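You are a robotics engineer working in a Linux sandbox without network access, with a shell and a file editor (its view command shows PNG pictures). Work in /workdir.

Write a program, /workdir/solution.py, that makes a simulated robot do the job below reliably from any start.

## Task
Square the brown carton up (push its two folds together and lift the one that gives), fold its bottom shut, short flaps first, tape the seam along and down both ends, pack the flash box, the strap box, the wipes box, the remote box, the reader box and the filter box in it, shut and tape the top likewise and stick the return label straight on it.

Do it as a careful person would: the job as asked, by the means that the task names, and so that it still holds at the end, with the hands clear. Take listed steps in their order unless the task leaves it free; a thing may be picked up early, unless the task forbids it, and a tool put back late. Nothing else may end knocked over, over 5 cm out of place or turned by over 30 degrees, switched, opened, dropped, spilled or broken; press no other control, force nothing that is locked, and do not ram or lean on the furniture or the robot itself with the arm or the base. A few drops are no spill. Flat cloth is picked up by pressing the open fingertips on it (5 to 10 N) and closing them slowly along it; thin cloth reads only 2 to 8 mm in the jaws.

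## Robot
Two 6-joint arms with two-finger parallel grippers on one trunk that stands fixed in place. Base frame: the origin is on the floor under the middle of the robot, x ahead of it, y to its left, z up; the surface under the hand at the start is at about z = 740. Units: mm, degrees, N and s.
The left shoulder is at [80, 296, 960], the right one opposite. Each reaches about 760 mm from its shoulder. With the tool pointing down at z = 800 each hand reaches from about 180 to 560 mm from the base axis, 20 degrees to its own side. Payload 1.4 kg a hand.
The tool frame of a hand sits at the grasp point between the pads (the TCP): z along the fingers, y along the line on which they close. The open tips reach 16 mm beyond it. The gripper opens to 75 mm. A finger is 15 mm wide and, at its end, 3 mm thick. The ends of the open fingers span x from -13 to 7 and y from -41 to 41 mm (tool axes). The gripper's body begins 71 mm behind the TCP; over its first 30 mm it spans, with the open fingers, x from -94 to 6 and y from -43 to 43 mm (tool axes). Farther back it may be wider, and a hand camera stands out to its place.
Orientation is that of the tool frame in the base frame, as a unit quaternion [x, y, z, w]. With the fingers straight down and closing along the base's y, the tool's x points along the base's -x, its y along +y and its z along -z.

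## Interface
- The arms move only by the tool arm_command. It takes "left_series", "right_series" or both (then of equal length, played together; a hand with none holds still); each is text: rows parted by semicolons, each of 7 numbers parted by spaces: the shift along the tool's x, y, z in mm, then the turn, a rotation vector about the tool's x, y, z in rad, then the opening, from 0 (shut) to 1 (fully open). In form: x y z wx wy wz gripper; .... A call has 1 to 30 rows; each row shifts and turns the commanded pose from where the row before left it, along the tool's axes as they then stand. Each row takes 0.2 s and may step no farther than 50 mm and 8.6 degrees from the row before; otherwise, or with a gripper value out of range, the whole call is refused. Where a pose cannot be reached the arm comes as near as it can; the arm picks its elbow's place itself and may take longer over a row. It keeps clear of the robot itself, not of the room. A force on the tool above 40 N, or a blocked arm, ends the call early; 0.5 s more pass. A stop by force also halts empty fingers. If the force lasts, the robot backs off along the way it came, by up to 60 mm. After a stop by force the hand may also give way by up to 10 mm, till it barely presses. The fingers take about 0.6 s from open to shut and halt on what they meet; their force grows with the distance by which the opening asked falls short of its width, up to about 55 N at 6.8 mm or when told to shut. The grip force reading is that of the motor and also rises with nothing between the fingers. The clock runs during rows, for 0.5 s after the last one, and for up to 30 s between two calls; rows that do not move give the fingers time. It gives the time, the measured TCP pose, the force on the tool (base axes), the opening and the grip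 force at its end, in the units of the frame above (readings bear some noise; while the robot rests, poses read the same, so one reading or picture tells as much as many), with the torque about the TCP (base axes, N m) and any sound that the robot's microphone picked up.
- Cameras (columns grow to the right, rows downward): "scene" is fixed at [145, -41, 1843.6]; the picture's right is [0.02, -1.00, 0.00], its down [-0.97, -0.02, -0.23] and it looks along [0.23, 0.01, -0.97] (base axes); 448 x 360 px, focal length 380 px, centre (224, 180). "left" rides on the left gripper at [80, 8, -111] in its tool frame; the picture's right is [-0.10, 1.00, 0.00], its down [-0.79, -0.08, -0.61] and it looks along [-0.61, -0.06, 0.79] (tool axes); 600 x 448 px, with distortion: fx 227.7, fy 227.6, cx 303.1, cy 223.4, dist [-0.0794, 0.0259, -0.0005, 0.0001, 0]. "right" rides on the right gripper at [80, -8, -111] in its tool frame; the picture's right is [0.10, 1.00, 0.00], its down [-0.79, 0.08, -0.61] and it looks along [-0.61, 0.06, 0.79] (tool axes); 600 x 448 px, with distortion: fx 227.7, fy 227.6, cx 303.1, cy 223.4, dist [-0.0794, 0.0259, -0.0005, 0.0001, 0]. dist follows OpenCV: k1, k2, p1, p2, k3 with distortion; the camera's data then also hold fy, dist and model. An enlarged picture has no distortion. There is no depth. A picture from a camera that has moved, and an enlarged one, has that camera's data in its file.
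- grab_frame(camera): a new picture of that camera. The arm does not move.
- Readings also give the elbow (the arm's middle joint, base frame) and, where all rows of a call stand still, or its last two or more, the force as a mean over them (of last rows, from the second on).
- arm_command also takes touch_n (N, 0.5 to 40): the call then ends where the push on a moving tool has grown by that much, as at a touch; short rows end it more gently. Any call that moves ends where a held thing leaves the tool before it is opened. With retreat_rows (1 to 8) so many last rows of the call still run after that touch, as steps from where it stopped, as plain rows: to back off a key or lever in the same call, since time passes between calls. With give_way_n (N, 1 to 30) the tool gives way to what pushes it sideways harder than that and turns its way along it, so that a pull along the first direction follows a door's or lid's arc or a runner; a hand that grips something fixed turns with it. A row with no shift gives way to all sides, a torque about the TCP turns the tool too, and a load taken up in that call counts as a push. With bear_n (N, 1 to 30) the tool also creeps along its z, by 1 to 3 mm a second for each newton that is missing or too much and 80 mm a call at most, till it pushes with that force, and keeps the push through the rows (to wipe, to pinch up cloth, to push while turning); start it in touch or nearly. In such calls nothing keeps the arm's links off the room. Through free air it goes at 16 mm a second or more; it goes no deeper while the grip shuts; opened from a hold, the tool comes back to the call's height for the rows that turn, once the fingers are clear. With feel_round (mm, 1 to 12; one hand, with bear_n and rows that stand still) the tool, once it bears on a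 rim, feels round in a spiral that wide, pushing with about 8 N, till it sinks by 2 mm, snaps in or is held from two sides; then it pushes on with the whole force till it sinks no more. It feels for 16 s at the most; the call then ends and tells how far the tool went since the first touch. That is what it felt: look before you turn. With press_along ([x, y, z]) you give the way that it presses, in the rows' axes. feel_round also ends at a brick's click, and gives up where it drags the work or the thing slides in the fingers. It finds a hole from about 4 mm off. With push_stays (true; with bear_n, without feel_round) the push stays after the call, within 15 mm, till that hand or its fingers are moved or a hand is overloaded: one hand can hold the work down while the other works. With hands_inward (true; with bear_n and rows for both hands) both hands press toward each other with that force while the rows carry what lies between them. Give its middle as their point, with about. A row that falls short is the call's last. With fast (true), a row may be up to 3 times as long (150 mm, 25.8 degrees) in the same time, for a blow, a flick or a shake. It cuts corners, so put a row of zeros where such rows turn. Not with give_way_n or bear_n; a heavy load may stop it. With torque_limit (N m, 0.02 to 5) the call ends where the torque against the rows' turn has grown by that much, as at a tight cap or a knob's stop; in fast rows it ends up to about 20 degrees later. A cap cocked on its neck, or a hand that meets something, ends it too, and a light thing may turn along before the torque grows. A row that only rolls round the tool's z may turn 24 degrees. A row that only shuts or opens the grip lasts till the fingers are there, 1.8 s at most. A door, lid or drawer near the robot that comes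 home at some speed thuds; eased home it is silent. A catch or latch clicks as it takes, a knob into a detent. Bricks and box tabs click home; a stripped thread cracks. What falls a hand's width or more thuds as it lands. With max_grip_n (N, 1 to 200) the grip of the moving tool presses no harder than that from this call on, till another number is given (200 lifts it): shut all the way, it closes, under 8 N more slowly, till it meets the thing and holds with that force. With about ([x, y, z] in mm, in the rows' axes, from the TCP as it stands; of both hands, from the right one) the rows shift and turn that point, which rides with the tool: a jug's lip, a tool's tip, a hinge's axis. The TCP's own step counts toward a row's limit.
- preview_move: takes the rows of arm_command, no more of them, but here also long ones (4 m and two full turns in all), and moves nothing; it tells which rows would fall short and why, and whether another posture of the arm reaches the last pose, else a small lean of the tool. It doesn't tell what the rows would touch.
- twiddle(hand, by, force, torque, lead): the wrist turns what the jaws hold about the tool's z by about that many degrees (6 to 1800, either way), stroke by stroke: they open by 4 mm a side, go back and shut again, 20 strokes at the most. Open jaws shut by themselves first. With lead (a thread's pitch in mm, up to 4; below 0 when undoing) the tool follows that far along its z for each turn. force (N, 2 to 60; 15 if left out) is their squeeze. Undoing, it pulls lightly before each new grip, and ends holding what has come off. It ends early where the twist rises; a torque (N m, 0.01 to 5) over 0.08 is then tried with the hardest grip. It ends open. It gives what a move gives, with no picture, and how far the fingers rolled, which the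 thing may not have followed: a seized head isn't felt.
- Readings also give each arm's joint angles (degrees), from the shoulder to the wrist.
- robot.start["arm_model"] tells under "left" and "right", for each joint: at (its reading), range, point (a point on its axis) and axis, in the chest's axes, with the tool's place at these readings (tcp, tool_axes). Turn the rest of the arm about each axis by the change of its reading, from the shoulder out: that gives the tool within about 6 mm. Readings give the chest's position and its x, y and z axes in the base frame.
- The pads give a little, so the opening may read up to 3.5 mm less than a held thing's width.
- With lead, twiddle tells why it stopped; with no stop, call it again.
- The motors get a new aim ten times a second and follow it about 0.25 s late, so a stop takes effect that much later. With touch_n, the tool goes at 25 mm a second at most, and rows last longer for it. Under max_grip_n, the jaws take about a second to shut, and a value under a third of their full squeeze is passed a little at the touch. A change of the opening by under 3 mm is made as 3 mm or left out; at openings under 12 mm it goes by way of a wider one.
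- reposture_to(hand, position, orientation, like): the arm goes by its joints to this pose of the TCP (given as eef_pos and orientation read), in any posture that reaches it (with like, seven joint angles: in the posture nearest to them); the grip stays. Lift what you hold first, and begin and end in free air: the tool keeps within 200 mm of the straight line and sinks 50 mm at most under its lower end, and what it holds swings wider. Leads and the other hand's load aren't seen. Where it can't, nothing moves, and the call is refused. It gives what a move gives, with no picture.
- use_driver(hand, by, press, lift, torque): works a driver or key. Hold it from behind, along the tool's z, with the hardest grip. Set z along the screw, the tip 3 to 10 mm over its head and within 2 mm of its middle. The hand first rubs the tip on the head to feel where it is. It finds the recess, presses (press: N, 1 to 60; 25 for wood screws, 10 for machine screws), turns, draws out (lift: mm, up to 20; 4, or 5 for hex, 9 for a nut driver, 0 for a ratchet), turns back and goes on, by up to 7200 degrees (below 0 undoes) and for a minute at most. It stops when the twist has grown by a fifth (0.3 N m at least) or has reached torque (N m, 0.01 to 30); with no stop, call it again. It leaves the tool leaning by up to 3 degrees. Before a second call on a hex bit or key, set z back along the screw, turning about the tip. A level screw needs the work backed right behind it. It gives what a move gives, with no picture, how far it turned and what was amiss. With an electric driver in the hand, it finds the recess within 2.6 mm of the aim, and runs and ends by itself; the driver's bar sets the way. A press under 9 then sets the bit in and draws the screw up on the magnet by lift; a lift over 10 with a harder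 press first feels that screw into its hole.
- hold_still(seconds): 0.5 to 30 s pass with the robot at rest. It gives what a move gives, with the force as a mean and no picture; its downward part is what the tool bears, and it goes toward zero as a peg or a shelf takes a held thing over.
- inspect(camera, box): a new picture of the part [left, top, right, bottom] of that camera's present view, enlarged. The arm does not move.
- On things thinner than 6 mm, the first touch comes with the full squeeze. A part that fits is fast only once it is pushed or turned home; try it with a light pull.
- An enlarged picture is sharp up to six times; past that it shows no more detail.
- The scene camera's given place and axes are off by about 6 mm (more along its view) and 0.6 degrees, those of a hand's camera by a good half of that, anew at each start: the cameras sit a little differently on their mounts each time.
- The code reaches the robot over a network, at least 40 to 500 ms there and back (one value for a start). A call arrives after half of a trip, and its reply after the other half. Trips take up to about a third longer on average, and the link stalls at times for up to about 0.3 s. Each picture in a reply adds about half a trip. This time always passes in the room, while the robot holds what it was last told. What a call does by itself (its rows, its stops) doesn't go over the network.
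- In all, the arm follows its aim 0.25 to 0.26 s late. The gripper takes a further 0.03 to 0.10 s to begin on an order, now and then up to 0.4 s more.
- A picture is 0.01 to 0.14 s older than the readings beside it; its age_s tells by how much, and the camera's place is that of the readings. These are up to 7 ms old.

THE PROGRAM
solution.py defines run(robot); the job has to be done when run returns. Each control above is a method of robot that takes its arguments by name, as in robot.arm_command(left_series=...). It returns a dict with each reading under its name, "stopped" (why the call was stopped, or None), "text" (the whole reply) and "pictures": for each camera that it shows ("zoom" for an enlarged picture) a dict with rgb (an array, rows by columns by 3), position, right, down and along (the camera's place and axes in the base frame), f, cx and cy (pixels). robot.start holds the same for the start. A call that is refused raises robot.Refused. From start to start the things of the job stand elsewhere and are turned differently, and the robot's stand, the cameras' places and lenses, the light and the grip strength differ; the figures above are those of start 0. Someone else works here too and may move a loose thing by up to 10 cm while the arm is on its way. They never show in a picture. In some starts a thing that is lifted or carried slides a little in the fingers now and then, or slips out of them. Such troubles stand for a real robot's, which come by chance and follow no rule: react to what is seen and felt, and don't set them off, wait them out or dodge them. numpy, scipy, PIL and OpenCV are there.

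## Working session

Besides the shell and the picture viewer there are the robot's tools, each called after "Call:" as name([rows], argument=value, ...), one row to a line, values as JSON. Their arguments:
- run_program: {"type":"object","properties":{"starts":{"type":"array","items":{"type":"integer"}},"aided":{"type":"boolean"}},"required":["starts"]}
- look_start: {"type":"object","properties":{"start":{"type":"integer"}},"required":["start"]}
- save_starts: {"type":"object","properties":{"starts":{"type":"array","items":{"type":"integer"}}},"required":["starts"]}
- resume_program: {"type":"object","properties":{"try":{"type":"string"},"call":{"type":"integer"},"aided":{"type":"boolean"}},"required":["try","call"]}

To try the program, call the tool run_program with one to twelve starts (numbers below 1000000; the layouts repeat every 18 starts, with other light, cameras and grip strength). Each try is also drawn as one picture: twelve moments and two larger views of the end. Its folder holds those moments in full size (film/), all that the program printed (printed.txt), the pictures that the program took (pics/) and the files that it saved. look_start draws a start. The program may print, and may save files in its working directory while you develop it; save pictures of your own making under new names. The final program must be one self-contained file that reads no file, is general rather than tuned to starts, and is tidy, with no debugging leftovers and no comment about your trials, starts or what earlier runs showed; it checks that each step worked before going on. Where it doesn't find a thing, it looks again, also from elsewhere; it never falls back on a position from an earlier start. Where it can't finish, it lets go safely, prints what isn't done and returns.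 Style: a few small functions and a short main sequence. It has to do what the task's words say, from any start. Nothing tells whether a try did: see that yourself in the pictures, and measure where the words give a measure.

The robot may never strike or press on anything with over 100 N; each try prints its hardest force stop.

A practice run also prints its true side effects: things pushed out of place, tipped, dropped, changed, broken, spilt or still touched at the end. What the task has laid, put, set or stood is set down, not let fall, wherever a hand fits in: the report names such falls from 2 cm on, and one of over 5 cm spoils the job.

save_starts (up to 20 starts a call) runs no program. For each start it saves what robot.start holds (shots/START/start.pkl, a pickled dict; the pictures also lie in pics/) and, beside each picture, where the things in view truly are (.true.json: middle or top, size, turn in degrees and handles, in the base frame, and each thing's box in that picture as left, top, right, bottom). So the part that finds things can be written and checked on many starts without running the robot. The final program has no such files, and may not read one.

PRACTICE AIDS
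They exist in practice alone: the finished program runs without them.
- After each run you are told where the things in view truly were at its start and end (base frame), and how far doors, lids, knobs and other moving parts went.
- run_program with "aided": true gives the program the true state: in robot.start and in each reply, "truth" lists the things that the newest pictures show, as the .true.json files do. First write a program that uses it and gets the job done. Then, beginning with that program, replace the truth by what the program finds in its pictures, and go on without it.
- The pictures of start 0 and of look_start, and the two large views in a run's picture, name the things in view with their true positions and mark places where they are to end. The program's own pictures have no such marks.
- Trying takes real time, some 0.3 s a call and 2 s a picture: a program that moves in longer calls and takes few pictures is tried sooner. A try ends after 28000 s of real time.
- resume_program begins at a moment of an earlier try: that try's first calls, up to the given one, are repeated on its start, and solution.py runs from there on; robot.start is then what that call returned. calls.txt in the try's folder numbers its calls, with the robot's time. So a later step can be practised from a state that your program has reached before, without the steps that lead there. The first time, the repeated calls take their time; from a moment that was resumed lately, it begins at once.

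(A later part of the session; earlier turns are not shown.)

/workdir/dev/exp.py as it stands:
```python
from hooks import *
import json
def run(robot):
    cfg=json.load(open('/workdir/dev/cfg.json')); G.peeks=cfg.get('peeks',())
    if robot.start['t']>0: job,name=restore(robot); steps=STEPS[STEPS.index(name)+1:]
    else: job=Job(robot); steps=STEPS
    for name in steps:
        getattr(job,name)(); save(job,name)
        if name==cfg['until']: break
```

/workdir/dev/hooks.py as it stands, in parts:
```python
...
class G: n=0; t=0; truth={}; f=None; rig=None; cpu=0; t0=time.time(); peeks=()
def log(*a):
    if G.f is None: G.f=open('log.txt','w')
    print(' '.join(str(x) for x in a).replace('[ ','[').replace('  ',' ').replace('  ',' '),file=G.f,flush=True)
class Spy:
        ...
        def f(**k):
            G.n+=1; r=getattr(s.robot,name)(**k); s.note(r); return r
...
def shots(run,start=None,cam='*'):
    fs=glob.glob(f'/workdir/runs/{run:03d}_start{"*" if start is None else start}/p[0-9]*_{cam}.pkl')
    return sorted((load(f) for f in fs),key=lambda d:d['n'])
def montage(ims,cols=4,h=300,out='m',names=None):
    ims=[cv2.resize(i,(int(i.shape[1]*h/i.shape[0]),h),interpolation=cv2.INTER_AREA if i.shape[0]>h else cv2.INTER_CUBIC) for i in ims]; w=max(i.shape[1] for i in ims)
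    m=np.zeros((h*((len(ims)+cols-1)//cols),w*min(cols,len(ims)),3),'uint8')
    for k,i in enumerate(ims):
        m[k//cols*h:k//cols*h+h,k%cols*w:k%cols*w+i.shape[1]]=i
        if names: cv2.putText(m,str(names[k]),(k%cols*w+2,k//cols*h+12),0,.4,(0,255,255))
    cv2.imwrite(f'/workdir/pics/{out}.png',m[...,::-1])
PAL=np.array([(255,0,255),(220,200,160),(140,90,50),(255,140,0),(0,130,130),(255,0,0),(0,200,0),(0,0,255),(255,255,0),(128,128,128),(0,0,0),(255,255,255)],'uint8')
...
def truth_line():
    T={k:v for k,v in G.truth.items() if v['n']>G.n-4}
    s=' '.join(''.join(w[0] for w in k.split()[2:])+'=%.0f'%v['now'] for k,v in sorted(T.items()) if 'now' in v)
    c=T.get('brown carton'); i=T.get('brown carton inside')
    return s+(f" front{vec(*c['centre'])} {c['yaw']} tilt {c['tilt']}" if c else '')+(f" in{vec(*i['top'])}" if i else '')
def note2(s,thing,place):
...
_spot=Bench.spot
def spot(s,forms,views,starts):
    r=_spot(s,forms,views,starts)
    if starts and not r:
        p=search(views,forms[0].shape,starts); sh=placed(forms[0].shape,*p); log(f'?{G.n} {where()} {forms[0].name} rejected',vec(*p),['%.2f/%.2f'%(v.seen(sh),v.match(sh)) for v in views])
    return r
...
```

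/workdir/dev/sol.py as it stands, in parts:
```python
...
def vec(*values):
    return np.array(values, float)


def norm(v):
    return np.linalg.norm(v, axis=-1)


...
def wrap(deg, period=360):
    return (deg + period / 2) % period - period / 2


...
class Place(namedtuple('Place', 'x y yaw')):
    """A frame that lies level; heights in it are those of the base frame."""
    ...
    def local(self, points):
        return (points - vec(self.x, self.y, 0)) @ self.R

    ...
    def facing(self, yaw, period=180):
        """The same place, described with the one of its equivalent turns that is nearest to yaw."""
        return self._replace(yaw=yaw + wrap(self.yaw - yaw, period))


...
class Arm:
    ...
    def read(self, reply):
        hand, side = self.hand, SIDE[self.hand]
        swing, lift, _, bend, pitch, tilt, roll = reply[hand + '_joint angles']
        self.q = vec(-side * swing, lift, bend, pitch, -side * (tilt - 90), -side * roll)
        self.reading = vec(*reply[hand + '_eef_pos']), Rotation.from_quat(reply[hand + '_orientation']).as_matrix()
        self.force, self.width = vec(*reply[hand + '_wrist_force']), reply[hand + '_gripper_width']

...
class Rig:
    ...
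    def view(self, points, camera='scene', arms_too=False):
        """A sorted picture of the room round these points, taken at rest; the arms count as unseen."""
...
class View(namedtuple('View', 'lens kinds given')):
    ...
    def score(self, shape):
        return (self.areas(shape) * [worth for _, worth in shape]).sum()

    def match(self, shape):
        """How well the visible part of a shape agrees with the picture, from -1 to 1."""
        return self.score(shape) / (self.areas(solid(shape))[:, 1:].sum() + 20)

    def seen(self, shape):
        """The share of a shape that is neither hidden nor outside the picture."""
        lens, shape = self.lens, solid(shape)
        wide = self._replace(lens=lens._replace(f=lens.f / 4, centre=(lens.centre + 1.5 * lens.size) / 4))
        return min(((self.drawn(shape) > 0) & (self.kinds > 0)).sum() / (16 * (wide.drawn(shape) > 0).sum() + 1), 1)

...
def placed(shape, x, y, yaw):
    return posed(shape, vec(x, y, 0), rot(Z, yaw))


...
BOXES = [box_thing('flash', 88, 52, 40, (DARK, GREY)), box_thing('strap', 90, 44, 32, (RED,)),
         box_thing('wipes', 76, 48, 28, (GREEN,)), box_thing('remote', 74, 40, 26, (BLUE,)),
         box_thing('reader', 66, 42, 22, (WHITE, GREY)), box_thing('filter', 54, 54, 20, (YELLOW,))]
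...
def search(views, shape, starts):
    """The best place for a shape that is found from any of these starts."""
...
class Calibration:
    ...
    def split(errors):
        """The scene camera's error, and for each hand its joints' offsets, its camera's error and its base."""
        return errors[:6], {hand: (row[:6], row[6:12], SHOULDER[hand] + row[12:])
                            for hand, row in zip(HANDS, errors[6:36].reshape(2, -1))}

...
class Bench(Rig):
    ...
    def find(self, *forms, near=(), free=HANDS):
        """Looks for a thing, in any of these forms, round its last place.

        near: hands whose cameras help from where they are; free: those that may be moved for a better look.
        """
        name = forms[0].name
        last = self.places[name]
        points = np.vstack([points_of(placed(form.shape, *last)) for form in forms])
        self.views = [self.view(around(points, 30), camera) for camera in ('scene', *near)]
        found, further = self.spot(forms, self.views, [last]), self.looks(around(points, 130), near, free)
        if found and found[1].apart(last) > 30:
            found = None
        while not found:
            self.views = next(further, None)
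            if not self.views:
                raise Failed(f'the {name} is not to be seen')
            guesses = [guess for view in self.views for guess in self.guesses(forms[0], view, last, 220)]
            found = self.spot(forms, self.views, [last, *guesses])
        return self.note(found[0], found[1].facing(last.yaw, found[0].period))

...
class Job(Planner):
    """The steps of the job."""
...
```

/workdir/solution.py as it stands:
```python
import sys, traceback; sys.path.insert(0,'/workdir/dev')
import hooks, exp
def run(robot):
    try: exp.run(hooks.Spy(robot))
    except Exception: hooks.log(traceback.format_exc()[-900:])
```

```bash
cd /workdir; W=150 V='travel' tools/ll 11 '#15[1-9]' 130
```

```text
#151 t=218.9 square/steer r p[579.5 -57.1 752.1] e[-0.8 -0.2 -0.2] F[0.4 0.1 -0.1] w35.0 
#152 t=219.8 square/steer r p[579 -50.4 752.1] e[1.8 -1 1.6] F[0.1 0.8 -0.4] w35.0 
#153 t=220.5 square/steer r p[578.4 -49.6 751.7] e[1.2 -0.1 2.9] F[0.4 0.5 0.8] w35.0 
#154 t=221.3 square/steer r p[578.4 -49.6 750.9] e[1.2 -0.1 3.5] F[0.2 -0.8 0.5] w35.0 
#155 t=222.1 square/steer r p[577.3 -44.1 750.4] e[2 0.7 3] F[0.3 0.3 0.1] w35.0 
#156 t=222.9 square/steer r p[573.9 -39.8 746.9] e[0.9 -0.4 -0.5] F[0.7 -0.9 -0.7] w35.0 
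#157 t=223.8 square/steer r p[573.2 -40 746.8] e[0.2 -0.6 -4] F[0.3 -0.5 -1.1] w35.0 
#158 t=224.6 square/steer r p[571.2 -40.5 747.9] e[-1.8 -1.2 -6.5] F[-1.9 -0.2 -0.3] w35.0 
#159 t=225.4 square/steer r p[571.4 -40.4 750.1] e[-1.7 -1.1 -6.7] F[-0.1 -1 -0.4] w35.0 
#160 t=231.1 square l p[432.7 297.7 741.9] e[0.1 -2 1.9] F[-1.7 4.1 3.9] w0.0 
#160 t=231.1 square r p[557.9 11.5 864.2] e[0.5 13 14.6] F[5.7 -2.3 1.7] w35.1 
>> bbf=0 bw=129 fbf=0 lbf=0 ltf=0 lw=51 rbf=-0 rtf=-0 rw=51 in[474 192 819]
#162 t=237.0 square l p[432.5 298 741.2] e[-0.1 -1.7 1.2] F[-0.6 -0.6 2.8] w0.0 
#162 t=237.0 square r p[501.4 126.2 887.8] e[-6.4 8 -3.8] F[1.5 1.2 10.4] w34.5 
>> bbf=0 bw=73 fbf=1 lbf=0 ltf=0 lw=107 rbf=-0 rw=107 in[474 190 820]
#164 t=241.8 square l p[455 243 775] e[2.1 -7.8 5] F[-1.1 2.6 -0.8] w0.0 
#164 t=241.8 square r p[522 71.3 882.4] e[-7.8 6.1 -8.9] F[2.1 2.1 11.8] w34.5 
>> bbf=0 bw=67 fbf=1 lbf=0 ltf=0 lw=113 rbf=-0 rw=113 in[500 119 818]
#166 t=245.8 square l p[388.4 405.8 929.5] e[-0.6 0.7 -0.5] F[-1.3 -2.1 -0.6] w0.0 
>> bbf=0 btf=0 bw=65 fbf=1 lbf=0 ltf=0 lw=115 rbf=-0 rtf=-0 rw=115 in[499 118 819]
#168 t=249.5 square r p[506.8 123.9 854.1] e[8.4 -16.9 6.4] F[0.9 -1.6 7.6] w35.0 
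>> bbf=0 btf=0 bw=45 fbf=1 lw=135 rbf=-0 rtf=-0 rw=135 in[499 119 818]
#171 t=257.4 square r p[540.5 41.4 952.6] e[0.8 0.3 4.1] F[3.7 1.4 1.2] w35.0 
>> bbf=0 btf=0 bw=89 fbf=1 lbf=-0 lw=91 rbf=-0 rtf=-0 rw=91 in[499 119 818]
@172 square carton [533.1 156.3 22.5] 
=== square call 175 t=267.0 cpu 2 wall 74
@176 stand_up/find carton [536.1 136.8 23.8] bbf=0 btf=0 bw=89 fbf=1 lbf=-0 lw=91 rbf=-0 rtf=-0 rw=91 front[540 137 742] -66.0 tilt 0 in[499 119 818]
@177 stand_up/tip/find carton [536.1 136.3 24] lbf=-0 front[540 137 742] -66.0 tilt 0 in[499 119 818]
@178 tip/approach/find carton [536.1 136.8 23.8] lbf=-0 front[540 137 742] -66.0 tilt 0 in[499 119 818]
@184 tip/approach/find carton [540.1 138.8 23.8] bbf=0 btf=0 bw=89 fbf=1 lbf=-0 ltf=0 lw=91 rbf=-0 rtf=-0 rw=91 front[540 137 742] -66.0 tilt 0
#185 t=281.5 stand_up/tip/approach l p[469.6 273.5 905] e[-0.4 0.1 0] F[0.1 0.2 -0.3] w0.0 
#185 t=281.5 stand_up/tip/approach r p[594.3 -4.4 908.9] e[2.3 -0.5 3.9] F[-1 -0.3 -0.1] w0.0 
#186 t=283.1 stand_up/tip l p[476.9 258.3 836.9] e[-0.3 1.3 -3.1] F[-0.4 0.6 -0.3] w0.0 
#186 t=283.1 stand_up/tip r p[584.9 13 844] e[0.1 0.4 4] F[-0.8 -0.7 0.4] w0.0 
#187 t=285.5 stand_up/tip l p[486.2 233.4 841] e[0.1 -3.4 1] F[-4.2 8.7 -0.8] w0.0 
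#187 t=285.5 stand_up/tip r p[573.7 36.9 842.6] e[-2.2 4.1 2.6] F[4.1 -8 -0.9] w0.0 
#188 t=290.3 stand_up/tip l p[413.4 140.4 894.7] e[0.3 -0.3 2.7] F[-1.8 9.8 0.5] w0.0 
#188 t=290.3 stand_up/tip r p[437.1 -78.1 891.1] e[2.9 3.2 -0.9] F[3.1 -8.2 -0.4] w0.0 
#189 t=294.2 stand_up/tip l p[412.6 164.1 874.2] e[1.9 -1.5 -0.8] F[1.6 -0.1 0.4] w0.0 
#189 t=294.2 stand_up/tip r p[437.2 -105.1 870.3] e[0.6 1 -4.7] F[1.3 0.2 -0.4] w0.0 
#190 t=295.6 stand_up/tip l p[410.6 181.9 930.9] e[1.4 1.3 0.9] F[1.5 0.9 -0.2] w0.0 
#190 t=295.6 stand_up/tip r p[435.2 -121.1 927.5] e[-2.8 -0 -2.5] F[0.1 0.7 0] w0.0 
@190 stand_up/tip carton [398.7 27.4 -84.6] 
=== stand_up call 193 t=303.3 cpu 4 wall 110
@194 fold_short_flaps/approach/find carton [403.7 26.4 -83.6] bbf=0 btf=0 bw=94 fbf=1 lbf=-0 lw=86 rbf=0 rtf=-0 rw=86 front[331 25 866] -82.0 tilt 90 
@200 fold_short_flaps/approach/find carton [401.7 26.4 -81.6] bbf=0 bw=94 fbf=1 lbf=-0 ltf=0 lw=86 rbf=0 rw=86 front[331 25 866] -82.0 tilt 90 in[407 
#201 t=319.8 shut_bottom/fold_short_flaps/approach l p[381.7 172.8 1023.3] e[1.4 1.5 0.3] F[-0.5 -0.3 -0.3] w0.0 
#201 t=319.8 shut_bottom/fold_short_flaps/approach r p[420.2 -118.8 1023.2] e[-3 -0.2 0.2] F[-0.1 -0.6 -0.5] w0.0 
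#202 t=321.2 shut_bottom/fold_short_flaps l p[383.4 159.8 980] e[1.2 1.4 5] F[0.5 1.4 0.1] w0.0 
#202 t=321.2 shut_bottom/fold_short_flaps r p[419.6 -106 977.8] e[-1.7 -0.3 2.8] F[0.9 -0.6 1.1] w0.0 
>> bbf=0 bw=94 fbf=1 lbf=-0 ltf=0 lw=86 rbf=0 rtf=-0 rw=86 front[331 25 866] -82.0 tilt 90 in[407 35 911]
#204 t=327.4 shut_bottom/fold_short_flaps l p[391.9 94.1 868.6] e[0.1 1.1 0.7] F[0.3 -1.7 2] w0.0 
#204 t=327.4 shut_bottom/fold_short_flaps r p[411.4 -39.8 869.4] e[-0.3 0.5 1.5] F[0.2 1.9 1.4] w0.0 
>> bbf=0 bw=93 fbf=-2 lbf=144 ltf=0 lw=87 rbf=143 rtf=-0 rw=87 front[331 23 866] -82.0 tilt 90 in[407 33 911]
#207 t=341.7 shut_bottom/fold_short_flaps l p[395.7 75.3 1036.5] e[1 1.5 2] F[-0.9 0.8 -0.5] w0.0 
#207 t=341.7 shut_bottom/fold_short_flaps r p[409.9 -20.9 1035.6] e[1.1 0.2 1.1] F[-1 -0.5 -1.1] w0.0 
>> bbf=-2 bw=93 fbf=-2 lbf=88 ltf=0 lw=87 rbf=86 rtf=-0 rw=87 front[331 23 866] -82.0 tilt 90
=== shut_bottom call 212 t=357.9 cpu 6 wall 163
@213 turn_bottom/swivel/find carton [403.7 27.9 -84.1] lw=87 rw=87 front[331 23 866] -82.0 tilt 90 in[407 33 911]
@214 swivel/approach/find carton [403.7 27.9 -84.1] lw=87 front[331 23 866] -82.0 tilt 90 in[407 33 911]
?218 swivel/approach/find carton rejected [402.2 25.9 -83.6] ['0.49/0.76', '0.10/0.91']
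?220 swivel/approach/find carton rejected [395.6 -49.3 -77.2] ['0.67/-0.06', '0.50/0.81']
@224 swivel/approach/find carton [404.2 27.9 -84.1] front[331 23 866] -82.0 tilt 90 in[407 33 911]
?228 swivel/approach/find carton rejected [400.2 25.9 -82.1] ['0.48/0.77', '0.09/0.93']
@230 swivel/approach/find carton [358.6 -81 -26.8] bbf=-2 btf=0 bw=93 fbf=-2 lbf=88 lw=87 rbf=86 rw=87 front[331 23 866] -82.0 tilt 90 in[407 33 911]
?234 swivel/approach/find carton rejected [378.6 -68 -15.5] ['0.37/-0.31', '0.21/-0.01']
@236 swivel/approach/find carton [520.9 14.3 -40] bbf=-1 bw=93 fbf=-2 ftf=0 lbf=88 lw=87 rbf=86 rw=87 front[331 23 866] -82.0 tilt 90 in[407 33 911]
?242 swivel/approach/find carton rejected [405.7 27.7 -83.5] ['0.54/0.66', '0.02/0.29']
@246 swivel/approach/find carton [404 26.9 -84] front[331 23 866] -82.0 tilt 90 in[407 33 911]
", line 8, in run
 getattr(job,name)(); save(job,name)
 ~~~~~~~~~~~~~~~~~^^
 File "/workdir/dev/sol.py", line 1502, in turn_bottom
 self.swivel(LEFT, carton(UPSIDE_DOWN, HALF_SHUT), self.middle(450, -22), bottom_long_flaps,
 ~~~~~~~~~~~^^^^^^^^^^^^^^^^^^^^^^^^^^^^^^^^^^^^^^^^^^^^^^^^^^^^^^^^^^^^^^^^^^^^^^^^^^^^^^^^
 lambda place: stroke(place, UPSIDE_DOWN + 52.5, FROM_BEHIND))
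 ^^^^^^^^^^^^^^^^^^^^^^^^^^^^^^^^^^^^^^^^^^^^^^^^^^^^^^^^^^^^^
 File "/workdir/dev/sol.py", line 1403, in swivel
 self.do(*self.approach(thing, lambda place, ahead=45: swivelling(hand, place, end, z, ahead)))
 ~~~~~~~~~~~~~^^^^^^^^^^^^^^^^^^^^^^^^^^^^^^^^^^^^^^^^^^^^^^^^^^^^^^^^^^^^^^^^^^^^^^^
 File "/workdir/dev/sol.py", line 1326, in approach
 raise Failed(f'the {thing.name} does not stay where it is')
sol.Failed: the carton does not stay where it is
```

```bash
cd /workdir; tools/ed <<'E'
fn('spot','''
    def spot(self, forms, views, starts, least=.5):
        """The form and place of a thing that agree best with these views, if one shows this share of it well."""
        found = [(form, search(views, form.shape, starts)) for form in forms if starts]
        found.sort(key=lambda hit: -sum(view.score(placed(hit[0].shape, *hit[1])) for view in views))
        for form, place in found[:1]:
            shape = placed(form.shape, *place)
            sights = [(view.seen(shape), view.match(shape) - form.match) for view in views]
            if any(seen > least and fits > 0 for seen, fits in sights) and all(
                    seen < .3 or fits > -.3 for seen, fits in sights):
                return form, place
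        return None
''')
sub(("self.spot(forms, self.views, [last]), self","self.spot(forms, self.views, [last], .3), self"))
E
sed -i 's/def spot(s,forms,views,starts):/def spot(s,forms,views,starts,*a):/; s/r=_spot(s,forms,views,starts)/r=_spot(s,forms,views,starts,*a)/' dev/hooks.py
python3 - <<'E'
s=open('/workdir/dev/hooks.py').read()
s=s.replace("""    return s+(f" front{vec(*c['centre'])} {c['yaw']} tilt {c['tilt']}" if c else '')+(f" in{vec(*i['top'])}" if i else '')""",
"""    return s+(f" in{vec(*i['top'])} {i['yaw']}" if i else f" front{vec(*c['centre'])} {c['yaw']}" if c else '')""")
s=s.replace("for k,v in sorted(T.items()) if 'now' in v)","for k,v in sorted(T.items()) if 'now' in v and abs(v['now'])>2.5 and not k.endswith(('back wall','right wall')))")
open('/workdir/dev/hooks.py','w').write(s)
s=open('/workdir/solution.py').read()
s=s.replace("hooks.log(traceback.format_exc()[-900:])","hooks.log('EXC',' < '.join(f'{f.name}:{f.lineno}' for f in traceback.extract_tb(sys.exc_info()[2])[:1:-1]),traceback.format_exc().strip().split('\\n')[-1])")
open('/workdir/solution.py','w').write(s)
E
echo '{"until":"flip_again","peeks":["turn_bottom","tape_bottom","flip_once","flip_again"]}' > dev/cfg.json
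```

```text
(no output)
```

Call:
resume_program(try="101_start11", call=212, aided=true)

```text
start 11: the program ran to its end; ended at 578 s after 129 calls; force stops 0; side effects: none; picture: runs/102_start11/film.png
truly, at the start (base frame, mm): brown carton middle [514.0, 215.0, 742.0], turned -68.0 degrees; flash box middle [635.0, 508.0, 764.0], turned -91.0 degrees; brown carton inside top [473.0, 198.0, 818.0], turned -68.0 degrees; strap box middle [634.0, 418.0, 760.0], turned -91.0 degrees; wipes box middle [430.0, 511.0, 758.0], turned -91.0 degrees; remote box middle [421.0, 422.0, 757.0], turned -91.0 degrees; reader box middle [524.0, 420.0, 755.0], turned -91.0 degrees; filter box middle [530.0, 510.0, 754.0], turned -91.0 degrees; return label middle [624.0, -329.0, 815.0], turned -89.0 degrees; brown carton back bottom flap middle [489.0, 42.0, 751.0], turned to 0.0 degrees (shut 90.0, open 0.0); brown carton front bottom flap middle [432.0, 181.0, 742.0], turned to 0.0 degrees (shut 90.0, open 0.0); brown carton right bottom flap middle [506.0, 11.0, 744.0], turned to -0.0 degrees (shut 90.0, open 0.0); brown carton left bottom flap middle [422.0, 215.0, 748.0], turned to 0.0 degrees (shut 90.0, open 0.0); red tape gun middle [514.0, -129.0, 769.0], turned 7.0 degrees; brown carton back wall middle [571.0, 76.0, 751.0], turned to 178.0 degrees (shut 90.0, open 0.0); brown carton left wall middle [501.0, 247.0, 748.0], turned to 2.0 degrees (shut 90.0, open 0.0)
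truly, at the end (base frame, mm): brown carton middle [442.0, -8.0, 792.0], turned -174.0 degrees; flash box middle [635.0, 508.0, 764.0], turned -91.0 degrees; brown carton inside top [434.0, 68.0, 748.0], turned -174.0 degrees; strap box middle [634.0, 418.0, 760.0], turned -91.0 degrees; wipes box middle [430.0, 511.0, 758.0], turned -91.0 degrees; remote box middle [421.0, 422.0, 757.0], turned -91.0 degrees; reader box middle [524.0, 420.0, 755.0], turned -91.0 degrees; filter box middle [530.0, 510.0, 754.0], turned -91.0 degrees; return label middle [624.0, -329.0, 815.0], turned -89.0 degrees; red tape gun middle [412.0, -295.0, 769.0], turned 69.0 degrees
truly, parts that move: brown carton back bottom flap turns from 90 (shut) to 0 (open) degrees: 0 at the start, -1.5 to 90.3 on the way, 90.2 at the end; brown carton front bottom flap turns from 90 (shut) to 0 (open) degrees: 0 at the start, -1.5 to 90.3 on the way, 90.2 at the end; brown carton right bottom flap turns from 90 (shut) to 0 (open) degrees: -0 at the start, -0 to 90 on the way, 89.9 at the end; brown carton left bottom flap turns from 90 (shut) to 0 (open) degrees: 0 at the start, 0 to 145.9 on the way, 89.9 at the end; brown carton back wall turns from 90 (shut) to 0 (open) degrees: 178 at the start, 45 to 178 on the way, 88.9 at the end; brown carton left wall turns from 90 (shut) to 0 (open) degrees: 2 at the start, 2 to 135 on the way, 91.1 at the end; brown carton left top flap turns from 90 (shut) to 0 (open) degrees: 0 at the start, 0 to 0.3 on the way, 0.3 at the end; brown carton front top flap turns from 90 (shut) to 0 (open) degrees: 0 at the start, 0 to 2 on the way, 1.5 at the end
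```

```bash
cd /workdir; W=170 V='travel' tools/ll 11 . 130
```

```text
RESTORED /workdir/runs/101_start11/s_shut_bottom.pk miss 0.4
@213 turn_bottom/swivel/find carton [404.2 27.9 -84.1] lw=87 in[407 33 911] -82.0
@214 swivel/approach/find carton [404.2 27.9 -84.1] lw=87 in[407 33 911] -82.0
@218 swivel/approach/find carton [400.2 25.9 -82.1] lbf=88 lw=87 rbf=86 in[407 33 911] -82.0
#219 t=368.0 turn_bottom/swivel/approach l p[481.3 24.6 1031.7] e[3.9 1.6 5.3] F[0.8 -0.4 0.5] w50.2 
#220 t=370.0 turn_bottom/swivel l p[478.4 24.1 965.4] e[1 1 -1] F[1.7 -0.1 0.5] w50.2 
>> lbf=88 lw=87 rbf=86 in[407 33 911] -82.0
#222 t=371.3 turn_bottom/swivel l p[478.6 25 965.3] e[1.2 1.9 -1.1] F[-2 0.5 -0.3] w2.6 
>> lbf=88 lw=87 rbf=86 in[405 32 911] -82.0
#224 t=377.2 turn_bottom/swivel l p[476.7 130.5 964.4] e[-0.4 1.2 -2] F[0.1 0.7 0.8] w2.6 
>> lbf=88 lw=87 rbf=86 in[441 63 911] -18.0
#226 t=378.7 turn_bottom/swivel l p[477 131.3 964.5] e[-0.1 1.9 -1.9] F[0.1 0.1 0.2] w50.4 
>> lbf=88 lw=87 rbf=86 in[441 63 911] -18.0
#228 t=380.4 turn_bottom/swivel l p[478.6 131.3 1023.1] e[1.5 1.9 -3.3] F[-0.3 1.2 -0.9] w50.4 
>> lbf=88 lw=87 rbf=86 in[441 63 911] -18.0
@229 turn_bottom/swivel carton [441.4 60.9 -17.5] 
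=== turn_bottom call 231 t=385.1 cpu 2 wall 153
@232 seal/approach/find carton [438.4 59.9 -17.5] lbf=88 lw=87 rbf=86 in[441 63 911] -18.0
@238 seal/approach/find carton [438.4 60.9 -19.5] lbf=88 lw=87 rbf=86 in[441 63 911] -18.0
#239 t=394.8 tape_bottom/seal/approach l p[463.1 176 1031.9] e[0.3 1.3 -0.1] F[-3 -1.1 -0.8] w0.0 
#239 t=394.8 tape_bottom/seal/approach r p[386.4 -43 1031.3] e[0.8 -0 -0.7] F[1.5 0 0.4] w0.0 
#240 t=397.2 tape_bottom/seal l p[452.3 143 981.5] e[2.1 4 -1.5] F[1.8 1.9 0.8] w0.0 
#240 t=397.2 tape_bottom/seal r p[395.8 -8.5 981.9] e[-2.5 -1.4 -1.1] F[-0.7 -1.5 -0.5] w0.0 
>> lbf=88 lw=87 rbf=86 in[441 63 911] -18.0
#242 t=401.9 tape_bottom/seal l p[420.9 90.3 923.3] e[9.9 8 4.8] F[1.7 3.6 8.7] w0.0 
#242 t=401.9 tape_bottom/seal r p[429.6 50.1 922.9] e[-7.9 0.5 4.4] F[-1.9 -1.4 6.7] w0.0 
>> bbf=90 fbf=90 lbf=90 lw=91 rbf=90 in[442 62 911] -18.0
#244 t=405.1 tape_bottom/seal l p[402.5 65.5 922.3] e[6.5 4.4 3.3] F[0.4 0.7 13.7] w0.0 
>> bbf=89 fbf=90 lbf=90 lw=91 rbf=90 in[442 61 911] -18.0
#246 t=407.6 tape_bottom/seal r p[420.9 1.8 1002.8] e[1.1 2.2 -5.7] F[0.6 -0.2 0.3] w0.0 
>> bbf=89 fbf=90 lbf=90 lw=91 rbf=90 in[442 61 911] -18.0
@247 tape_bottom/seal carton [438.4 60.9 -19.5] 
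@249 take_gun/approach/find tape gun [390.3 -390.1 71] off[-4.7 -6.1 1]
@253 take_gun/approach/find tape gun [388.3 -388.6 69.8] off[-6.7 -4.6 -0.2]
#254 t=415.6 seal/take_gun/approach r p[389.1 -387.1 859.6] e[0.8 1.5 0.6] F[0.3 -0.7 -0.6] w59.5 
#255 t=417.8 tape_bottom/seal/take_gun r p[390.1 -387.9 771.5] e[1.8 0.8 2.5] F[-0.4 -0.2 0.1] w59.5 
>> bbf=89 fbf=90 lbf=90 lw=91 rbf=90 in[442 61 911] -18.0
#258 t=420.1 tape_bottom/seal/take_gun r p[389.7 -388.3 770.9] e[1.4 0.3 1.9] F[1.2 0.1 0.7] w21.8 
>> bbf=89 fbf=90 lbf=90 lw=91 rbf=90 in[442 60 911] -18.0
#260 t=422.6 tape_bottom/seal/take_gun r p[387.8 -388.8 868.2] e[-0.4 -0.2 -0.8] F[1.4 0.8 -4.7] w21.8 
>> bbf=89 fbf=90 lbf=90 lw=91 rbf=90 in[442 60 911] -18.0
@264 tape_bottom/seal/find carton [433.9 58.4 -20.5] bbf=89 fbf=90 lbf=90 lw=91 rbf=90 in[442 60 911] -18.0
#267 t=436.9 tape_bottom/seal r p[563.5 10.6 872.9] e[-1.5 1.3 5.9] F[-0.7 0.5 -2.6] w21.8 
>> bbf=89 fbf=90 lbf=90 lw=91 rbf=90 in[442 60 911] -18.0
#269 t=443.6 tape_bottom/seal l p[400 62.6 922.5] e[8.5 3.3 3.5] F[0.2 0.2 12.8] w0.0 {'heard': 'rip, rip, rip'} 
#269 t=443.6 tape_bottom/seal r p[541.1 19.4 935.2] e[-2.2 1.9 -0.4] F[1.1 0 -3.2] w21.8 
#270 t=450.3 tape_bottom/seal l p[400 62.6 922.5] e[8.5 3.3 3.5] F[1.4 0.3 11.7] w0.0 {'heard': 'rip, rip, rip'} 
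#270 t=450.3 tape_bottom/seal r p[484.6 34.4 926.8] e[-0.1 -5 -3.7] F[1.1 -0.3 3.3] w21.8 
#271 t=453.5 tape_bottom/seal l p[399.7 62.7 922.5] e[8.2 3.4 3.5] F[1.1 -0.5 13] w0.0 {'heard': 'rip, rip'} 
#271 t=453.5 tape_bottom/seal r p[464 43.6 926.7] e[2.1 -4.2 -3.8] F[1.2 -0.1 2.4] w21.8 
>> bbf=90 fbf=90 lbf=90 lw=91 rbf=90 in[438 57 911] -20.0
#273 t=457.6 tape_bottom/seal l p[432.9 115.6 922] e[0.2 3.3 3] F[-1.1 0.7 13.7] w0.0 
>> bbf=90 fbf=90 lbf=90 lw=91 rbf=90 in[438 57 911] -20.0
#275 t=464.4 tape_bottom/seal l p[433.1 115.3 922.5] e[0.4 3 3.5] F[-0.3 0.5 13.4] w0.0 {'heard': 'rip, rip, rip, rip'} 
#275 t=464.4 tape_bottom/seal r p[381 76 928.4] e[0.6 -2.4 -2.1] F[0.6 0.4 3.3] w21.8 
#276 t=471.1 tape_bottom/seal l p[432.9 115.1 922.1] e[0.3 2.9 3.1] F[0.5 0.2 13.9] w0.0 {'heard': 'rip, rip, rip'} 
#276 t=471.1 tape_bottom/seal r p[312.9 109.6 921.9] e[-3 7 4.5] F[-1.5 0.4 -3.6] w21.8 
#277 t=475.7 tape_bottom/seal l p[429.4 114.3 919.7] e[-3.3 2.1 0.7] F[4.4 -1.5 22.9] w0.0 {'heard': 'rip, rip, rip'} 
#277 t=475.7 tape_bottom/seal r p[324.6 98.7 868.3] e[4.5 -2.3 9.3] F[-7.7 1.6 -3.1] w21.8 
>> bbf=90 fbf=90 lbf=90 lw=91 rbf=90 in[438 58 911] -20.0
#279 t=478.4 tape_bottom/seal r p[325.5 99.2 864.2] e[5.4 -1.8 5.2] F[-9.5 2.6 -3.4] w21.8 {'heard': 'snap'} 
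>> bbf=90 fbf=90 lbf=90 lw=91 rbf=90 in[438 58 911] -20.0
#281 t=480.1 tape_bottom/seal l p[432.7 114.4 922.7] e[-0 2.1 3.7] F[0.9 2.5 13.2] w0.0 
#281 t=480.1 tape_bottom/seal r p[300 112 861.8] e[-2.8 4.5 -2.2] F[0.9 0.3 -4.5] w21.8 
>> bbf=90 fbf=90 lbf=90 lw=91 rbf=90 in[438 58 911] -20.0
#283 t=483.0 tape_bottom/seal l p[455.8 168.8 991.5] e[2.1 0.3 2.5] F[0.1 -0.1 -0.3] w0.0 
#283 t=483.0 tape_bottom/seal r p[292.5 116.1 969.2] e[-0.9 5.1 0.2] F[1 0 -4.2] w21.8 
>> bbf=90 fbf=90 lbf=90 lw=91 rbf=90 in[438 58 911] -20.0
#288 t=497.6 tape_bottom/seal/lay_gun r p[390.6 -392.3 775.2] e[2.3 -3.7 2.2] F[0.4 0.6 -4] w21.8 
>> bbf=90 fbf=90 lbf=90 lw=91 rbf=90 in[438 58 911] -20.0
#290 t=498.5 tape_bottom/seal/lay_gun r p[388.3 -393.9 770.1] e[-0 -5.3 1.1] F[-0.5 0.7 -0.6] w21.8 
>> fbf=90 rbf=90 in[438 58 911] -20.0
#292 t=499.6 tape_bottom/seal/lay_gun r p[388.4 -392.2 770.2] e[0.1 -3.5 1.2] F[-0.4 0.3 0.1] w59.8 
>> fbf=90 rbf=90 in[438 58 911] -20.0
#294 t=501.7 tape_bottom/seal/lay_gun r p[388.8 -389 856.8] e[0.5 -0.4 -2.2] F[-0.2 0.7 -0.3] w59.8 
>> bbf=90 fbf=90 lbf=90 lw=91 rbf=90 in[438 58 911] -20.0
@295 tape_bottom/seal/lay_gun tape gun [388.3 -388.6 69.8] off[-6.7 -0.6 0.8]
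=== tape_bottom call 297 t=506.5 cpu 5 wall 301
@298 flip_once/tip/find carton [431.9 56.9 -19.5] bbf=90 fbf=90 lbf=90 lw=91 rbf=90 in[438 58 911] -20.0
@299 tip/approach/find carton [431.9 55.9 -19.5] in[438 58 911] -20.0
@305 tip/approach/find carton [434.4 53.9 -19.8] bbf=90 fbf=90 lbf=90 lw=91 rbf=90 in[438 58 911] -20.0
#306 t=519.6 flip_once/tip/approach l p[470.7 164.3 932.2] e[-3.1 0.7 1.2] F[-0.7 -0.3 0] w0.0 
#306 t=519.6 flip_once/tip/approach r p[394.2 -54.1 933.2] e[-0.7 1.6 2.2] F[-0.7 1.1 0.2] w0.0 
#307 t=521.2 flip_once/tip l p[468.8 147.8 868.4] e[1.1 1.2 2.4] F[0.7 0.4 0.6] w0.0 
#307 t=521.2 flip_once/tip r p[402.1 -41.1 867.2] e[1.1 -2.3 1.2] F[-0.2 0.1 0.6] w0.0 
>> bbf=90 fbf=90 lbf=90 rbf=90 in[438 58 911] -20.0
#309 t=523.7 flip_once/tip l p[458.3 126.2 868.1] e[-2 0.3 2.1] F[3.8 8.5 -0.2] w0.0 
#309 t=523.7 flip_once/tip r p[409.9 -16.7 870.3] e[1.4 1.4 4.3] F[-3.9 -9.2 0] w0.0 
>> bbf=90 fbf=90 lbf=90 rbf=90 in[438 58 911] -20.0
#311 t=528.6 flip_once/tip l p[439.9 129.7 868.7] e[1.6 -3.3 3.7] F[0.9 7.7 0.3] w0.0 
#311 t=528.6 flip_once/tip r p[452.1 -17.1 864.4] e[2.1 2.5 -0.6] F[-3.3 -9.4 -2.1] w0.0 
>> bbf=90 fbf=90 lbf=90 lw=91 rbf=90 in[438 58 911] -20.0
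#313 t=532.5 flip_once/tip l p[435.3 157.9 845.1] e[-1.1 -0.1 -2.9] F[0.3 -0.1 1.3] w0.0 
#313 t=532.5 flip_once/tip r p[450.6 -43.7 843.9] e[-1.2 0.8 -4.1] F[3 0.5 -0.3] w0.0 
>> bbf=90 fbf=90 lbf=90 lw=91 rbf=90 front[457 -17 854] -84.0
#315 t=534.0 flip_once/tip l p[435.4 172.4 903.3] e[0.1 -0.4 0.3] F[2.7 0.3 0.6] w0.0 
#315 t=534.0 flip_once/tip r p[452.6 -60.1 899.5] e[-0.4 -0.7 -3.5] F[0.1 0.5 -0.1] w0.0 
>> bbf=90 fbf=90 lw=91 front[457 -17 854] -84.0
@316 flip_once/tip carton [444.2 56.7 4.4] 
=== flip_once call 319 t=542.0 cpu 6 wall 339
@320 flip_again/tip/find carton [447.7 56.2 5.4] bbf=90 fbf=90 lw=91 front[457 -17 854] -84.0
@321 tip/approach/find carton [447.7 56.2 5.6] front[457 -17 854] -84.0
@327 tip/approach/find carton [448.7 56.2 5.1] bbf=90 fbf=90 lbf=90 lw=91 front[457 -17 854] -84.0
#328 t=555.2 flip_again/tip/approach l p[418.5 171.1 916] e[0.2 0.6 -1] F[-1.3 0.7 -0.1] w0.0 
#328 t=555.2 flip_again/tip/approach r p[439.4 -61.6 916.7] e[0.3 -0 -0.3] F[0.8 0.9 -1.3] w0.0 
#329 t=556.9 flip_again/tip l p[417.5 152.2 851.1] e[-2.5 -0.4 -0.9] F[0.4 0.3 0.1] w0.0 
#329 t=556.9 flip_again/tip r p[438.5 -46.3 851.2] e[0.9 -2.7 -0.8] F[0.9 0.4 1.4] w0.0 
>> bbf=90 fbf=90 lw=91 front[457 -17 854] -84.0
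#331 t=559.4 flip_again/tip l p[420.5 128.6 855.5] e[-1.4 -2.1 3.5] F[-0.5 9.5 -1.3] w0.0 
#331 t=559.4 flip_again/tip r p[437 -18.6 856] e[1.4 3.2 4] F[-0.5 -9.2 0.7] w0.0 
>> bbf=90 fbf=90 lw=91 front[459 -18 854] -84.0
#333 t=564.3 flip_again/tip l p[425.8 140.6 830.8] e[2.3 -3.7 2.8] F[-1.2 8.4 0.6] w0.0 
#333 t=564.3 flip_again/tip r p[437.9 -5.5 826.2] e[2.7 2.7 -1.8] F[-3.4 -9.2 -1] w0.0 
>> bbf=90 fbf=90 lbf=90 lw=91 rbf=90 in[432 70 763] -175.0
#335 t=568.2 flip_again/tip l p[421 166.8 808.9] e[-0.7 -2.5 -2.1] F[0.2 -0.7 0] w0.0 
#335 t=568.2 flip_again/tip r p[435.2 -33.2 807] e[-1.9 0 -4] F[0.5 -0.1 -0.4] w0.0 
>> bbf=90 fbf=90 lbf=90 lw=91 rbf=90 in[434 68 748] -174.0
#337 t=569.8 flip_again/tip l p[419.7 181.5 866.1] e[-0.8 -2.7 0.1] F[2.1 0.7 0.4] w0.0 
#337 t=569.8 flip_again/tip r p[436.2 -48.8 862] e[-1.9 -0.6 -4] F[2.3 0.7 0.2] w0.0 
>> bbf=90 fbf=90 lbf=90 rbf=90 in[434 68 748] -174.0
@338 flip_again/tip carton [429.4 68 4.3] 
=== flip_again call 341 t=577.8 cpu 8 wall 374
```

```bash
cd /workdir; echo '{"until":"label","peeks":["shut_top","tape_top","label"]}' > dev/cfg.json; python3 - <<'E'
s=open('/workdir/dev/hooks.py').read()
s+='''
def boxes_line():
    i=G.truth['brown carton inside']; P=Place(*i['top'][:2],i['yaw']).facing(G.job.places['carton'].yaw)
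    return ' '.join(f"{b.name[:3]}{P.local(vec(*t['centre'])).round()}{wrap(t['yaw']+90-P.yaw,180):.0f}/{t.get('tilt')}" for b in BOXES for t in [G.truth.get(b.name)] if t and t['n']>G.n-3 and norm(P.local(vec(*t['centre']))[:2])<170)
_pack=Job.pack
def pack(s,*a):
    r=_pack(s,*a); G.job=s; s.robot.grab_frame(camera='left'); s.robot.grab_frame(camera='scene'); log('>> BOXES',boxes_line()); return r
Job.pack=pack
'''
open('/workdir/dev/hooks.py','w').write(s)
E
```

```text
(no output)
```

Call:
resume_program(try="102_start11", call=341, aided=true)

```text
start 11: the program ran to its end; ended at 798 s after 132 calls; force stops 0; side effects: none; picture: runs/103_start11/film.png
truly, at the start (base frame, mm): brown carton middle [514.0, 215.0, 742.0], turned -68.0 degrees; flash box middle [635.0, 508.0, 764.0], turned -91.0 degrees; brown carton inside top [473.0, 198.0, 818.0], turned -68.0 degrees; strap box middle [634.0, 418.0, 760.0], turned -91.0 degrees; wipes box middle [430.0, 511.0, 758.0], turned -91.0 degrees; remote box middle [421.0, 422.0, 757.0], turned -91.0 degrees; reader box middle [524.0, 420.0, 755.0], turned -91.0 degrees; filter box middle [530.0, 510.0, 754.0], turned -91.0 degrees; return label middle [624.0, -329.0, 815.0], turned -89.0 degrees; brown carton back bottom flap middle [489.0, 42.0, 751.0], turned to 0.0 degrees (shut 90.0, open 0.0); brown carton front bottom flap middle [432.0, 181.0, 742.0], turned to 0.0 degrees (shut 90.0, open 0.0); brown carton right bottom flap middle [506.0, 11.0, 744.0], turned to -0.0 degrees (shut 90.0, open 0.0); brown carton left bottom flap middle [422.0, 215.0, 748.0], turned to 0.0 degrees (shut 90.0, open 0.0); red tape gun middle [514.0, -129.0, 769.0], turned 7.0 degrees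; brown carton back wall middle [571.0, 76.0, 751.0], turned to 178.0 degrees (shut 90.0, open 0.0); brown carton left wall middle [501.0, 247.0, 748.0], turned to 2.0 degrees (shut 90.0, open 0.0)
truly, at the end (base frame, mm): brown carton middle [488.0, 73.0, 792.0], turned -92.0 degrees; flash box middle [374.0, 138.0, 767.0], turned 0.0 degrees; brown carton inside top [411.0, 75.0, 748.0], turned -92.0 degrees; strap box middle [447.0, 139.0, 763.0], turned -2.0 degrees; wipes box middle [455.0, 131.0, 793.0], turned 2.0 degrees; remote box middle [371.0, 134.0, 800.0], turned -5.0 degrees; reader box middle [449.0, 34.0, 758.0], turned 177.0 degrees; filter box middle [455.0, 521.0, 754.0], turned -94.0 degrees; return label middle [624.0, -329.0, 815.0], turned -89.0 degrees; loan tray middle [529.0, 466.0, 746.0], turned -91.0 degrees; brown carton right top flap middle [408.0, -34.0, 877.0], turned to 1.3 degrees (shut 90.0, open 0.0); brown carton back top flap middle [334.0, 80.0, 881.0], turned to -0.8 degrees (shut 90.0, open 0.0); brown carton front top flap middle [487.0, 73.0, 881.0], turned to 1.5 degrees (shut 90.0, open 0.0); brown carton right wall middle [408.0, -35.0, 792.0], turned to 91.1 degrees (shut 90.0, open 0.0); brown carton back wall middle [334.0, 80.0, 792.0], turned to 88.9 degrees (shut 90.0, open 0.0); brown carton right bottom flap middle [410.0, 3.0, 746.0], turned to 89.8 degrees (shut 90.0, open 0.0)
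truly, parts that move: brown carton back bottom flap turns from 90 (shut) to 0 (open) degrees: 0 at the start, -1.5 to 90.3 on the way, 90.1 at the end; brown carton front bottom flap turns from 90 (shut) to 0 (open) degrees: 0 at the start, -1.5 to 90.3 on the way, 90.1 at the end; brown carton right bottom flap turns from 90 (shut) to 0 (open) degrees: -0 at the start, -0 to 90 on the way, 89.8 at the end; brown carton left bottom flap turns from 90 (shut) to 0 (open) degrees: 0 at the start, 0 to 90.1 on the way, 89.8 at the end; brown carton back wall turns from 90 (shut) to 0 (open) degrees: 178 at the start, 88.9 to 178 on the way, 88.9 at the end; brown carton left wall turns from 90 (shut) to 0 (open) degrees: 2 at the start, 2 to 91.1 on the way, 91.1 at the end; brown carton back top flap turns from 90 (shut) to 0 (open) degrees: 0.2 at the start, -0.9 to 0.2 on the way, -0.8 at the end; brown carton front top flap turns from 90 (shut) to 0 (open) degrees: 0.4 at the start, -0.9 to 2 on the way, 1.5 at the end
```

```bash
cd /workdir; W=170 V='travel|approach [lr] ' tools/ll 11 . 130
```

```text
RESTORED /workdir/runs/102_start11/s_flip_again.pk miss 0.2
@342 pack/approach/find flash box [630.8 508.1 -0.2] off[-4.2 0.1 0.8]
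@346 pack/approach/find flash box [630.8 508.1 -2.5] off[-4.2 0.1 -1.5]
#348 t=585.5 pack_four/pack l p[640.4 509.3 770.9] e[-2.5 1.7 3.1] F[-0.9 -0.3 0.4] w74.9 
#349 t=587.5 pack_four/pack l p[640.9 508.4 766.2] e[-2 0.8 -1.6] F[-2.7 -1.7 -0.7] w51.7 
#350 t=589.7 pack_four/pack l p[617 507.8 837.4] e[-5.8 -0.6 -15.4] F[-0.8 0 -0.7] w51.7 
@352 pack_four/pack/find carton [429.4 67 5.6] lw=91 in[434 68 748] -174.0
#354 t=600.4 pack_four/pack l p[493.5 106.8 783.6] e[0.2 1.4 4.1] F[-1.6 1.3 1.4] w51.7 
#356 t=602.8 pack_four/pack l p[493.5 104.9 783.5] e[0.2 -0.4 4] F[1.2 0.2 0.8] w59.8 
#357 t=606.8 pack_four/pack l p[492.5 75 970.1] e[-0.9 1.7 -1.5] F[2.1 -0.9 -0.2] w59.8 
>> BOXES fla[62 38 767]1/0
@361 pack/approach/find strap box [629.5 418.1 -1] off[-4.5 0.1 0]
@365 pack/approach/find strap box [630 419.6 -1.2] off[-4 1.6 -0.2]
#367 t=615.1 pack_four/pack l p[637.8 421.7 760.4] e[-2.6 2.3 2] F[-0.5 0.5 -0.3] w67.9 
#368 t=617.3 pack_four/pack l p[639.1 421.3 760.9] e[-1.2 1.9 2.5] F[-0.9 -0.4 -0.6] w43.2 
#369 t=619.5 pack_four/pack l p[616.7 419.4 833.1] e[-3.6 -0.4 -10.3] F[-1.1 -0.2 -1.7] w43.2 
@371 pack_four/pack/find carton [430.4 67 5.8] bbf=90 lbf=90 lw=91 in[434 68 748] -174.0
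#373 t=630.6 pack_four/pack l p[498.5 42.4 776.2] e[-0 -0.5 6.4] F[-0.6 -0.1 0.1] w43.2 
#375 t=633.0 pack_four/pack l p[498.7 42.3 775.8] e[0.1 -0.6 6] F[0.2 -0.2 0.6] w52.1 
#376 t=636.8 pack_four/pack l p[491.9 74.2 971.4] e[-0.5 0.8 -0.2] F[-0.3 -0.6 -0.7] w52.1 
>> BOXES fla[62 38 767]1/0 str[65 -35 763]-1/0
@380 pack/approach/find wipes box [425.7 512.7 -1.2] off[-4.3 1.7 -0.2]
@384 pack/approach/find wipes box [423.7 512.7 -1] off[-6.3 1.7 0]
#386 t=646.7 pack_four/pack l p[429.1 515.1 756.2] e[-0.1 2.5 4.4] F[-0.7 1 -0.1] w72.2 
#387 t=648.7 pack_four/pack l p[429.1 515 754.7] e[-0.1 2.4 2.9] F[-1.6 -0.6 1.8] w46.9 
#388 t=650.9 pack_four/pack l p[409 515.2 836.4] e[-0.2 2.3 -0.3] F[-0.1 -0.2 -0.8] w46.8 
@390 pack_four/pack/find carton [430.4 67 5.8] bbf=90 lbf=90 in[434 68 748] -174.0
#392 t=660.9 pack_four/pack l p[491.4 31.6 809.7] e[0.7 -2.1 10.1] F[2 -1.3 0] w46.8 
#394 t=663.3 pack_four/pack l p[489.3 33 804.4] e[-1.4 -0.7 4.8] F[0.5 -0.1 0.5] w55.8 
#395 t=666.9 pack_four/pack l p[483.6 73.1 975.6] e[-0.1 0.7 5.3] F[-1.3 1.6 -0.5] w55.8 
>> BOXES fla[61 39 767]1/0 str[65 -34 763]-0/0 wip[57 -42 793]4/0
@399 pack/approach/find remote box [415.8 422.1 -1] off[-5.2 0.1 0]
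@403 pack/approach/find remote box [413.3 423.1 -1] off[-7.7 1.1 0]
#405 t=677.1 pack_four/pack l p[417.1 425.5 753.1] e[-1.7 2.6 3.3] F[0.1 0.9 0.3] w63.8 
#406 t=679.1 pack_four/pack l p[416.7 425 751.4] e[-2.1 2 1.6] F[0.3 -0.4 0.9] w39.5 
#407 t=681.3 pack_four/pack l p[399.2 424.5 835.7] e[0.4 1.2 0.9] F[1.8 0.2 -1.7] w39.5 
@409 pack_four/pack/find carton [430.4 61 5.8] bbf=90 lbf=90 lw=91 rbf=90 in[434 64 748] -174.0
#411 t=691.1 pack_four/pack l p[482.8 109.4 813.5] e[0.5 -2.4 8] F[1.1 -0.5 -0.7] w39.5 
#413 t=693.5 pack_four/pack l p[481.9 110 811.6] e[-0.4 -1.9 6] F[-0.2 -0.2 0.6] w48.5 
#414 t=697.2 pack_four/pack l p[487.1 66.7 974.7] e[3.1 0.2 4.4] F[-0.3 0.5 0] w48.5 
>> BOXES fla[61 39 767]1/0 str[65 -34 763]-0/0 wip[57 -42 793]4/0 rem[59 41 800]-3/0
=== pack_four call 418 t=702.9 cpu 5 wall 333
@419 pack_two/swivel/find carton [428.4 63 5.8] lbf=90 lw=91 in[434 64 748] -174.0
@420 swivel/approach/find carton [429.4 63.5 6.3] in[434 64 748] -174.0
@424 swivel/approach/find carton [432.4 62.5 4.8] fbf=90 lw=91 in[434 64 748] -174.0
#426 t=712.3 pack_two/swivel r p[454.2 -12 895] e[2.1 0 2.7] F[-0.6 -0.5 1] w49.5 
#427 t=713.3 pack_two/swivel r p[453.6 -13 893.7] e[1.4 -1 1.3] F[-0.4 -0.7 0.8] w2.6 
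#428 t=719.1 pack_two/swivel r p[478.6 88.5 897.9] e[10.1 -0.9 5.5] F[2.3 -0.3 -0.5] w2.6 
#429 t=720.3 pack_two/swivel r p[471.2 87.7 893.3] e[2.7 -1.7 0.9] F[0.1 -0.3 0] w49.8 
#430 t=721.9 pack_two/swivel r p[470.2 88.5 953.4] e[1.7 -0.9 1] F[-0.4 -0.5 -0.9] w49.8 
@430 pack_two/swivel carton [392.5 76 90] 
@432 pack_two carton [392.5 76 -90] 
@434 pack/approach/find reader box [522 419.7 -0.8] off[-2 -0.3 0.2]
@438 pack/approach/find reader box [529.5 419.2 -1] off[5.5 -0.8 0]
#440 t=738.8 pack_two/pack l p[535.8 421.2 755.8] e[-1.4 2.1 5.1] F[-1.3 0.3 0.2] w66.2 
#441 t=740.8 pack_two/pack l p[534.6 420.2 752.4] e[-2.6 1.1 1.7] F[0.6 0.5 0.1] w41.3 
#442 t=743.0 pack_two/pack l p[518.1 418.9 835.2] e[0.9 -0.6 -0.5] F[-0.5 -0.7 -0.1] w41.3 
?444 pack_two/pack/find carton rejected [404 76.5 -91.8] ['0.97/0.67']
?445 pack_two/pack/find carton rejected [404.5 77 -91.5] ['0.96/0.66']
?448 pack_two/pack/find carton rejected [404.5 77 -91.5] ['0.96/0.66']
?451 pack_two/pack/find carton rejected [404.5 77 -91.5] ['0.96/0.66', '0.96/0.51']
?454 pack_two/pack/find carton rejected [405 75 -92.2] ['0.96/0.66', '0.87/0.52']
@457 pack_two/pack/find carton [405.1 75.1 -92.5] lw=91 in[411 75 748] -92.0
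#459 t=776.4 pack_two/pack l p[438.5 17 773.7] e[0.7 -0.6 9.7] F[-0.1 -0.2 0.2] w41.3 
#461 t=778.7 pack_two/pack l p[437.5 17.5 770.1] e[-0.3 -0 6.2] F[-0.6 1.1 0.2] w50.4 
#462 t=782.9 pack_two/pack l p[401 24.1 969.2] e[-1.8 2 -1.4] F[1.9 -0.5 0.3] w50.4 
>> BOXES fla[-62 -39 767]2/0 str[-65 34 763]0/0 wip[-58 42 793]4/0 rem[-58 -42 800]-3/0 rea[40 39 758]-1/0
@466 pack/approach/find filter box [526 510.8 -1] off[-4 0.8 0]
@470 pack/approach/find filter box [522.5 511.8 -1.5] off[-7.5 1.8 -0.5]
#472 t=793.5 pack_two/pack l p[529.7 512.5 755.5] e[-0.6 0.8 4.8] F[3.3 2.2 0] w75.0 
#473 t=797.7 pack_two/pack l p[527.7 511.1 750.8] e[-2.5 -0.5 0.1] F[0.1 -0.6 -0.2] w0.0 
EXC pack:1470 < pack:129 < pack_two:1530 sol.Failed: the filter box is not in the jaws
```

```bash
cd /workdir/dev; python3 -c "
from hooks import *
S={d['n']:d for r in (101,102,103) for d in shots(r,11)}
ns=[176,194,213,232,298,303,304,305,320,352,444,346]
ims=[]
for n in ns:
    d=S[n]; ims+=[d['rgb'],PAL[d['v'].kinds]]
montage(ims,6,200,names=[n for n in ns for _ in (0,1)])"
```

```text
(no output)
```

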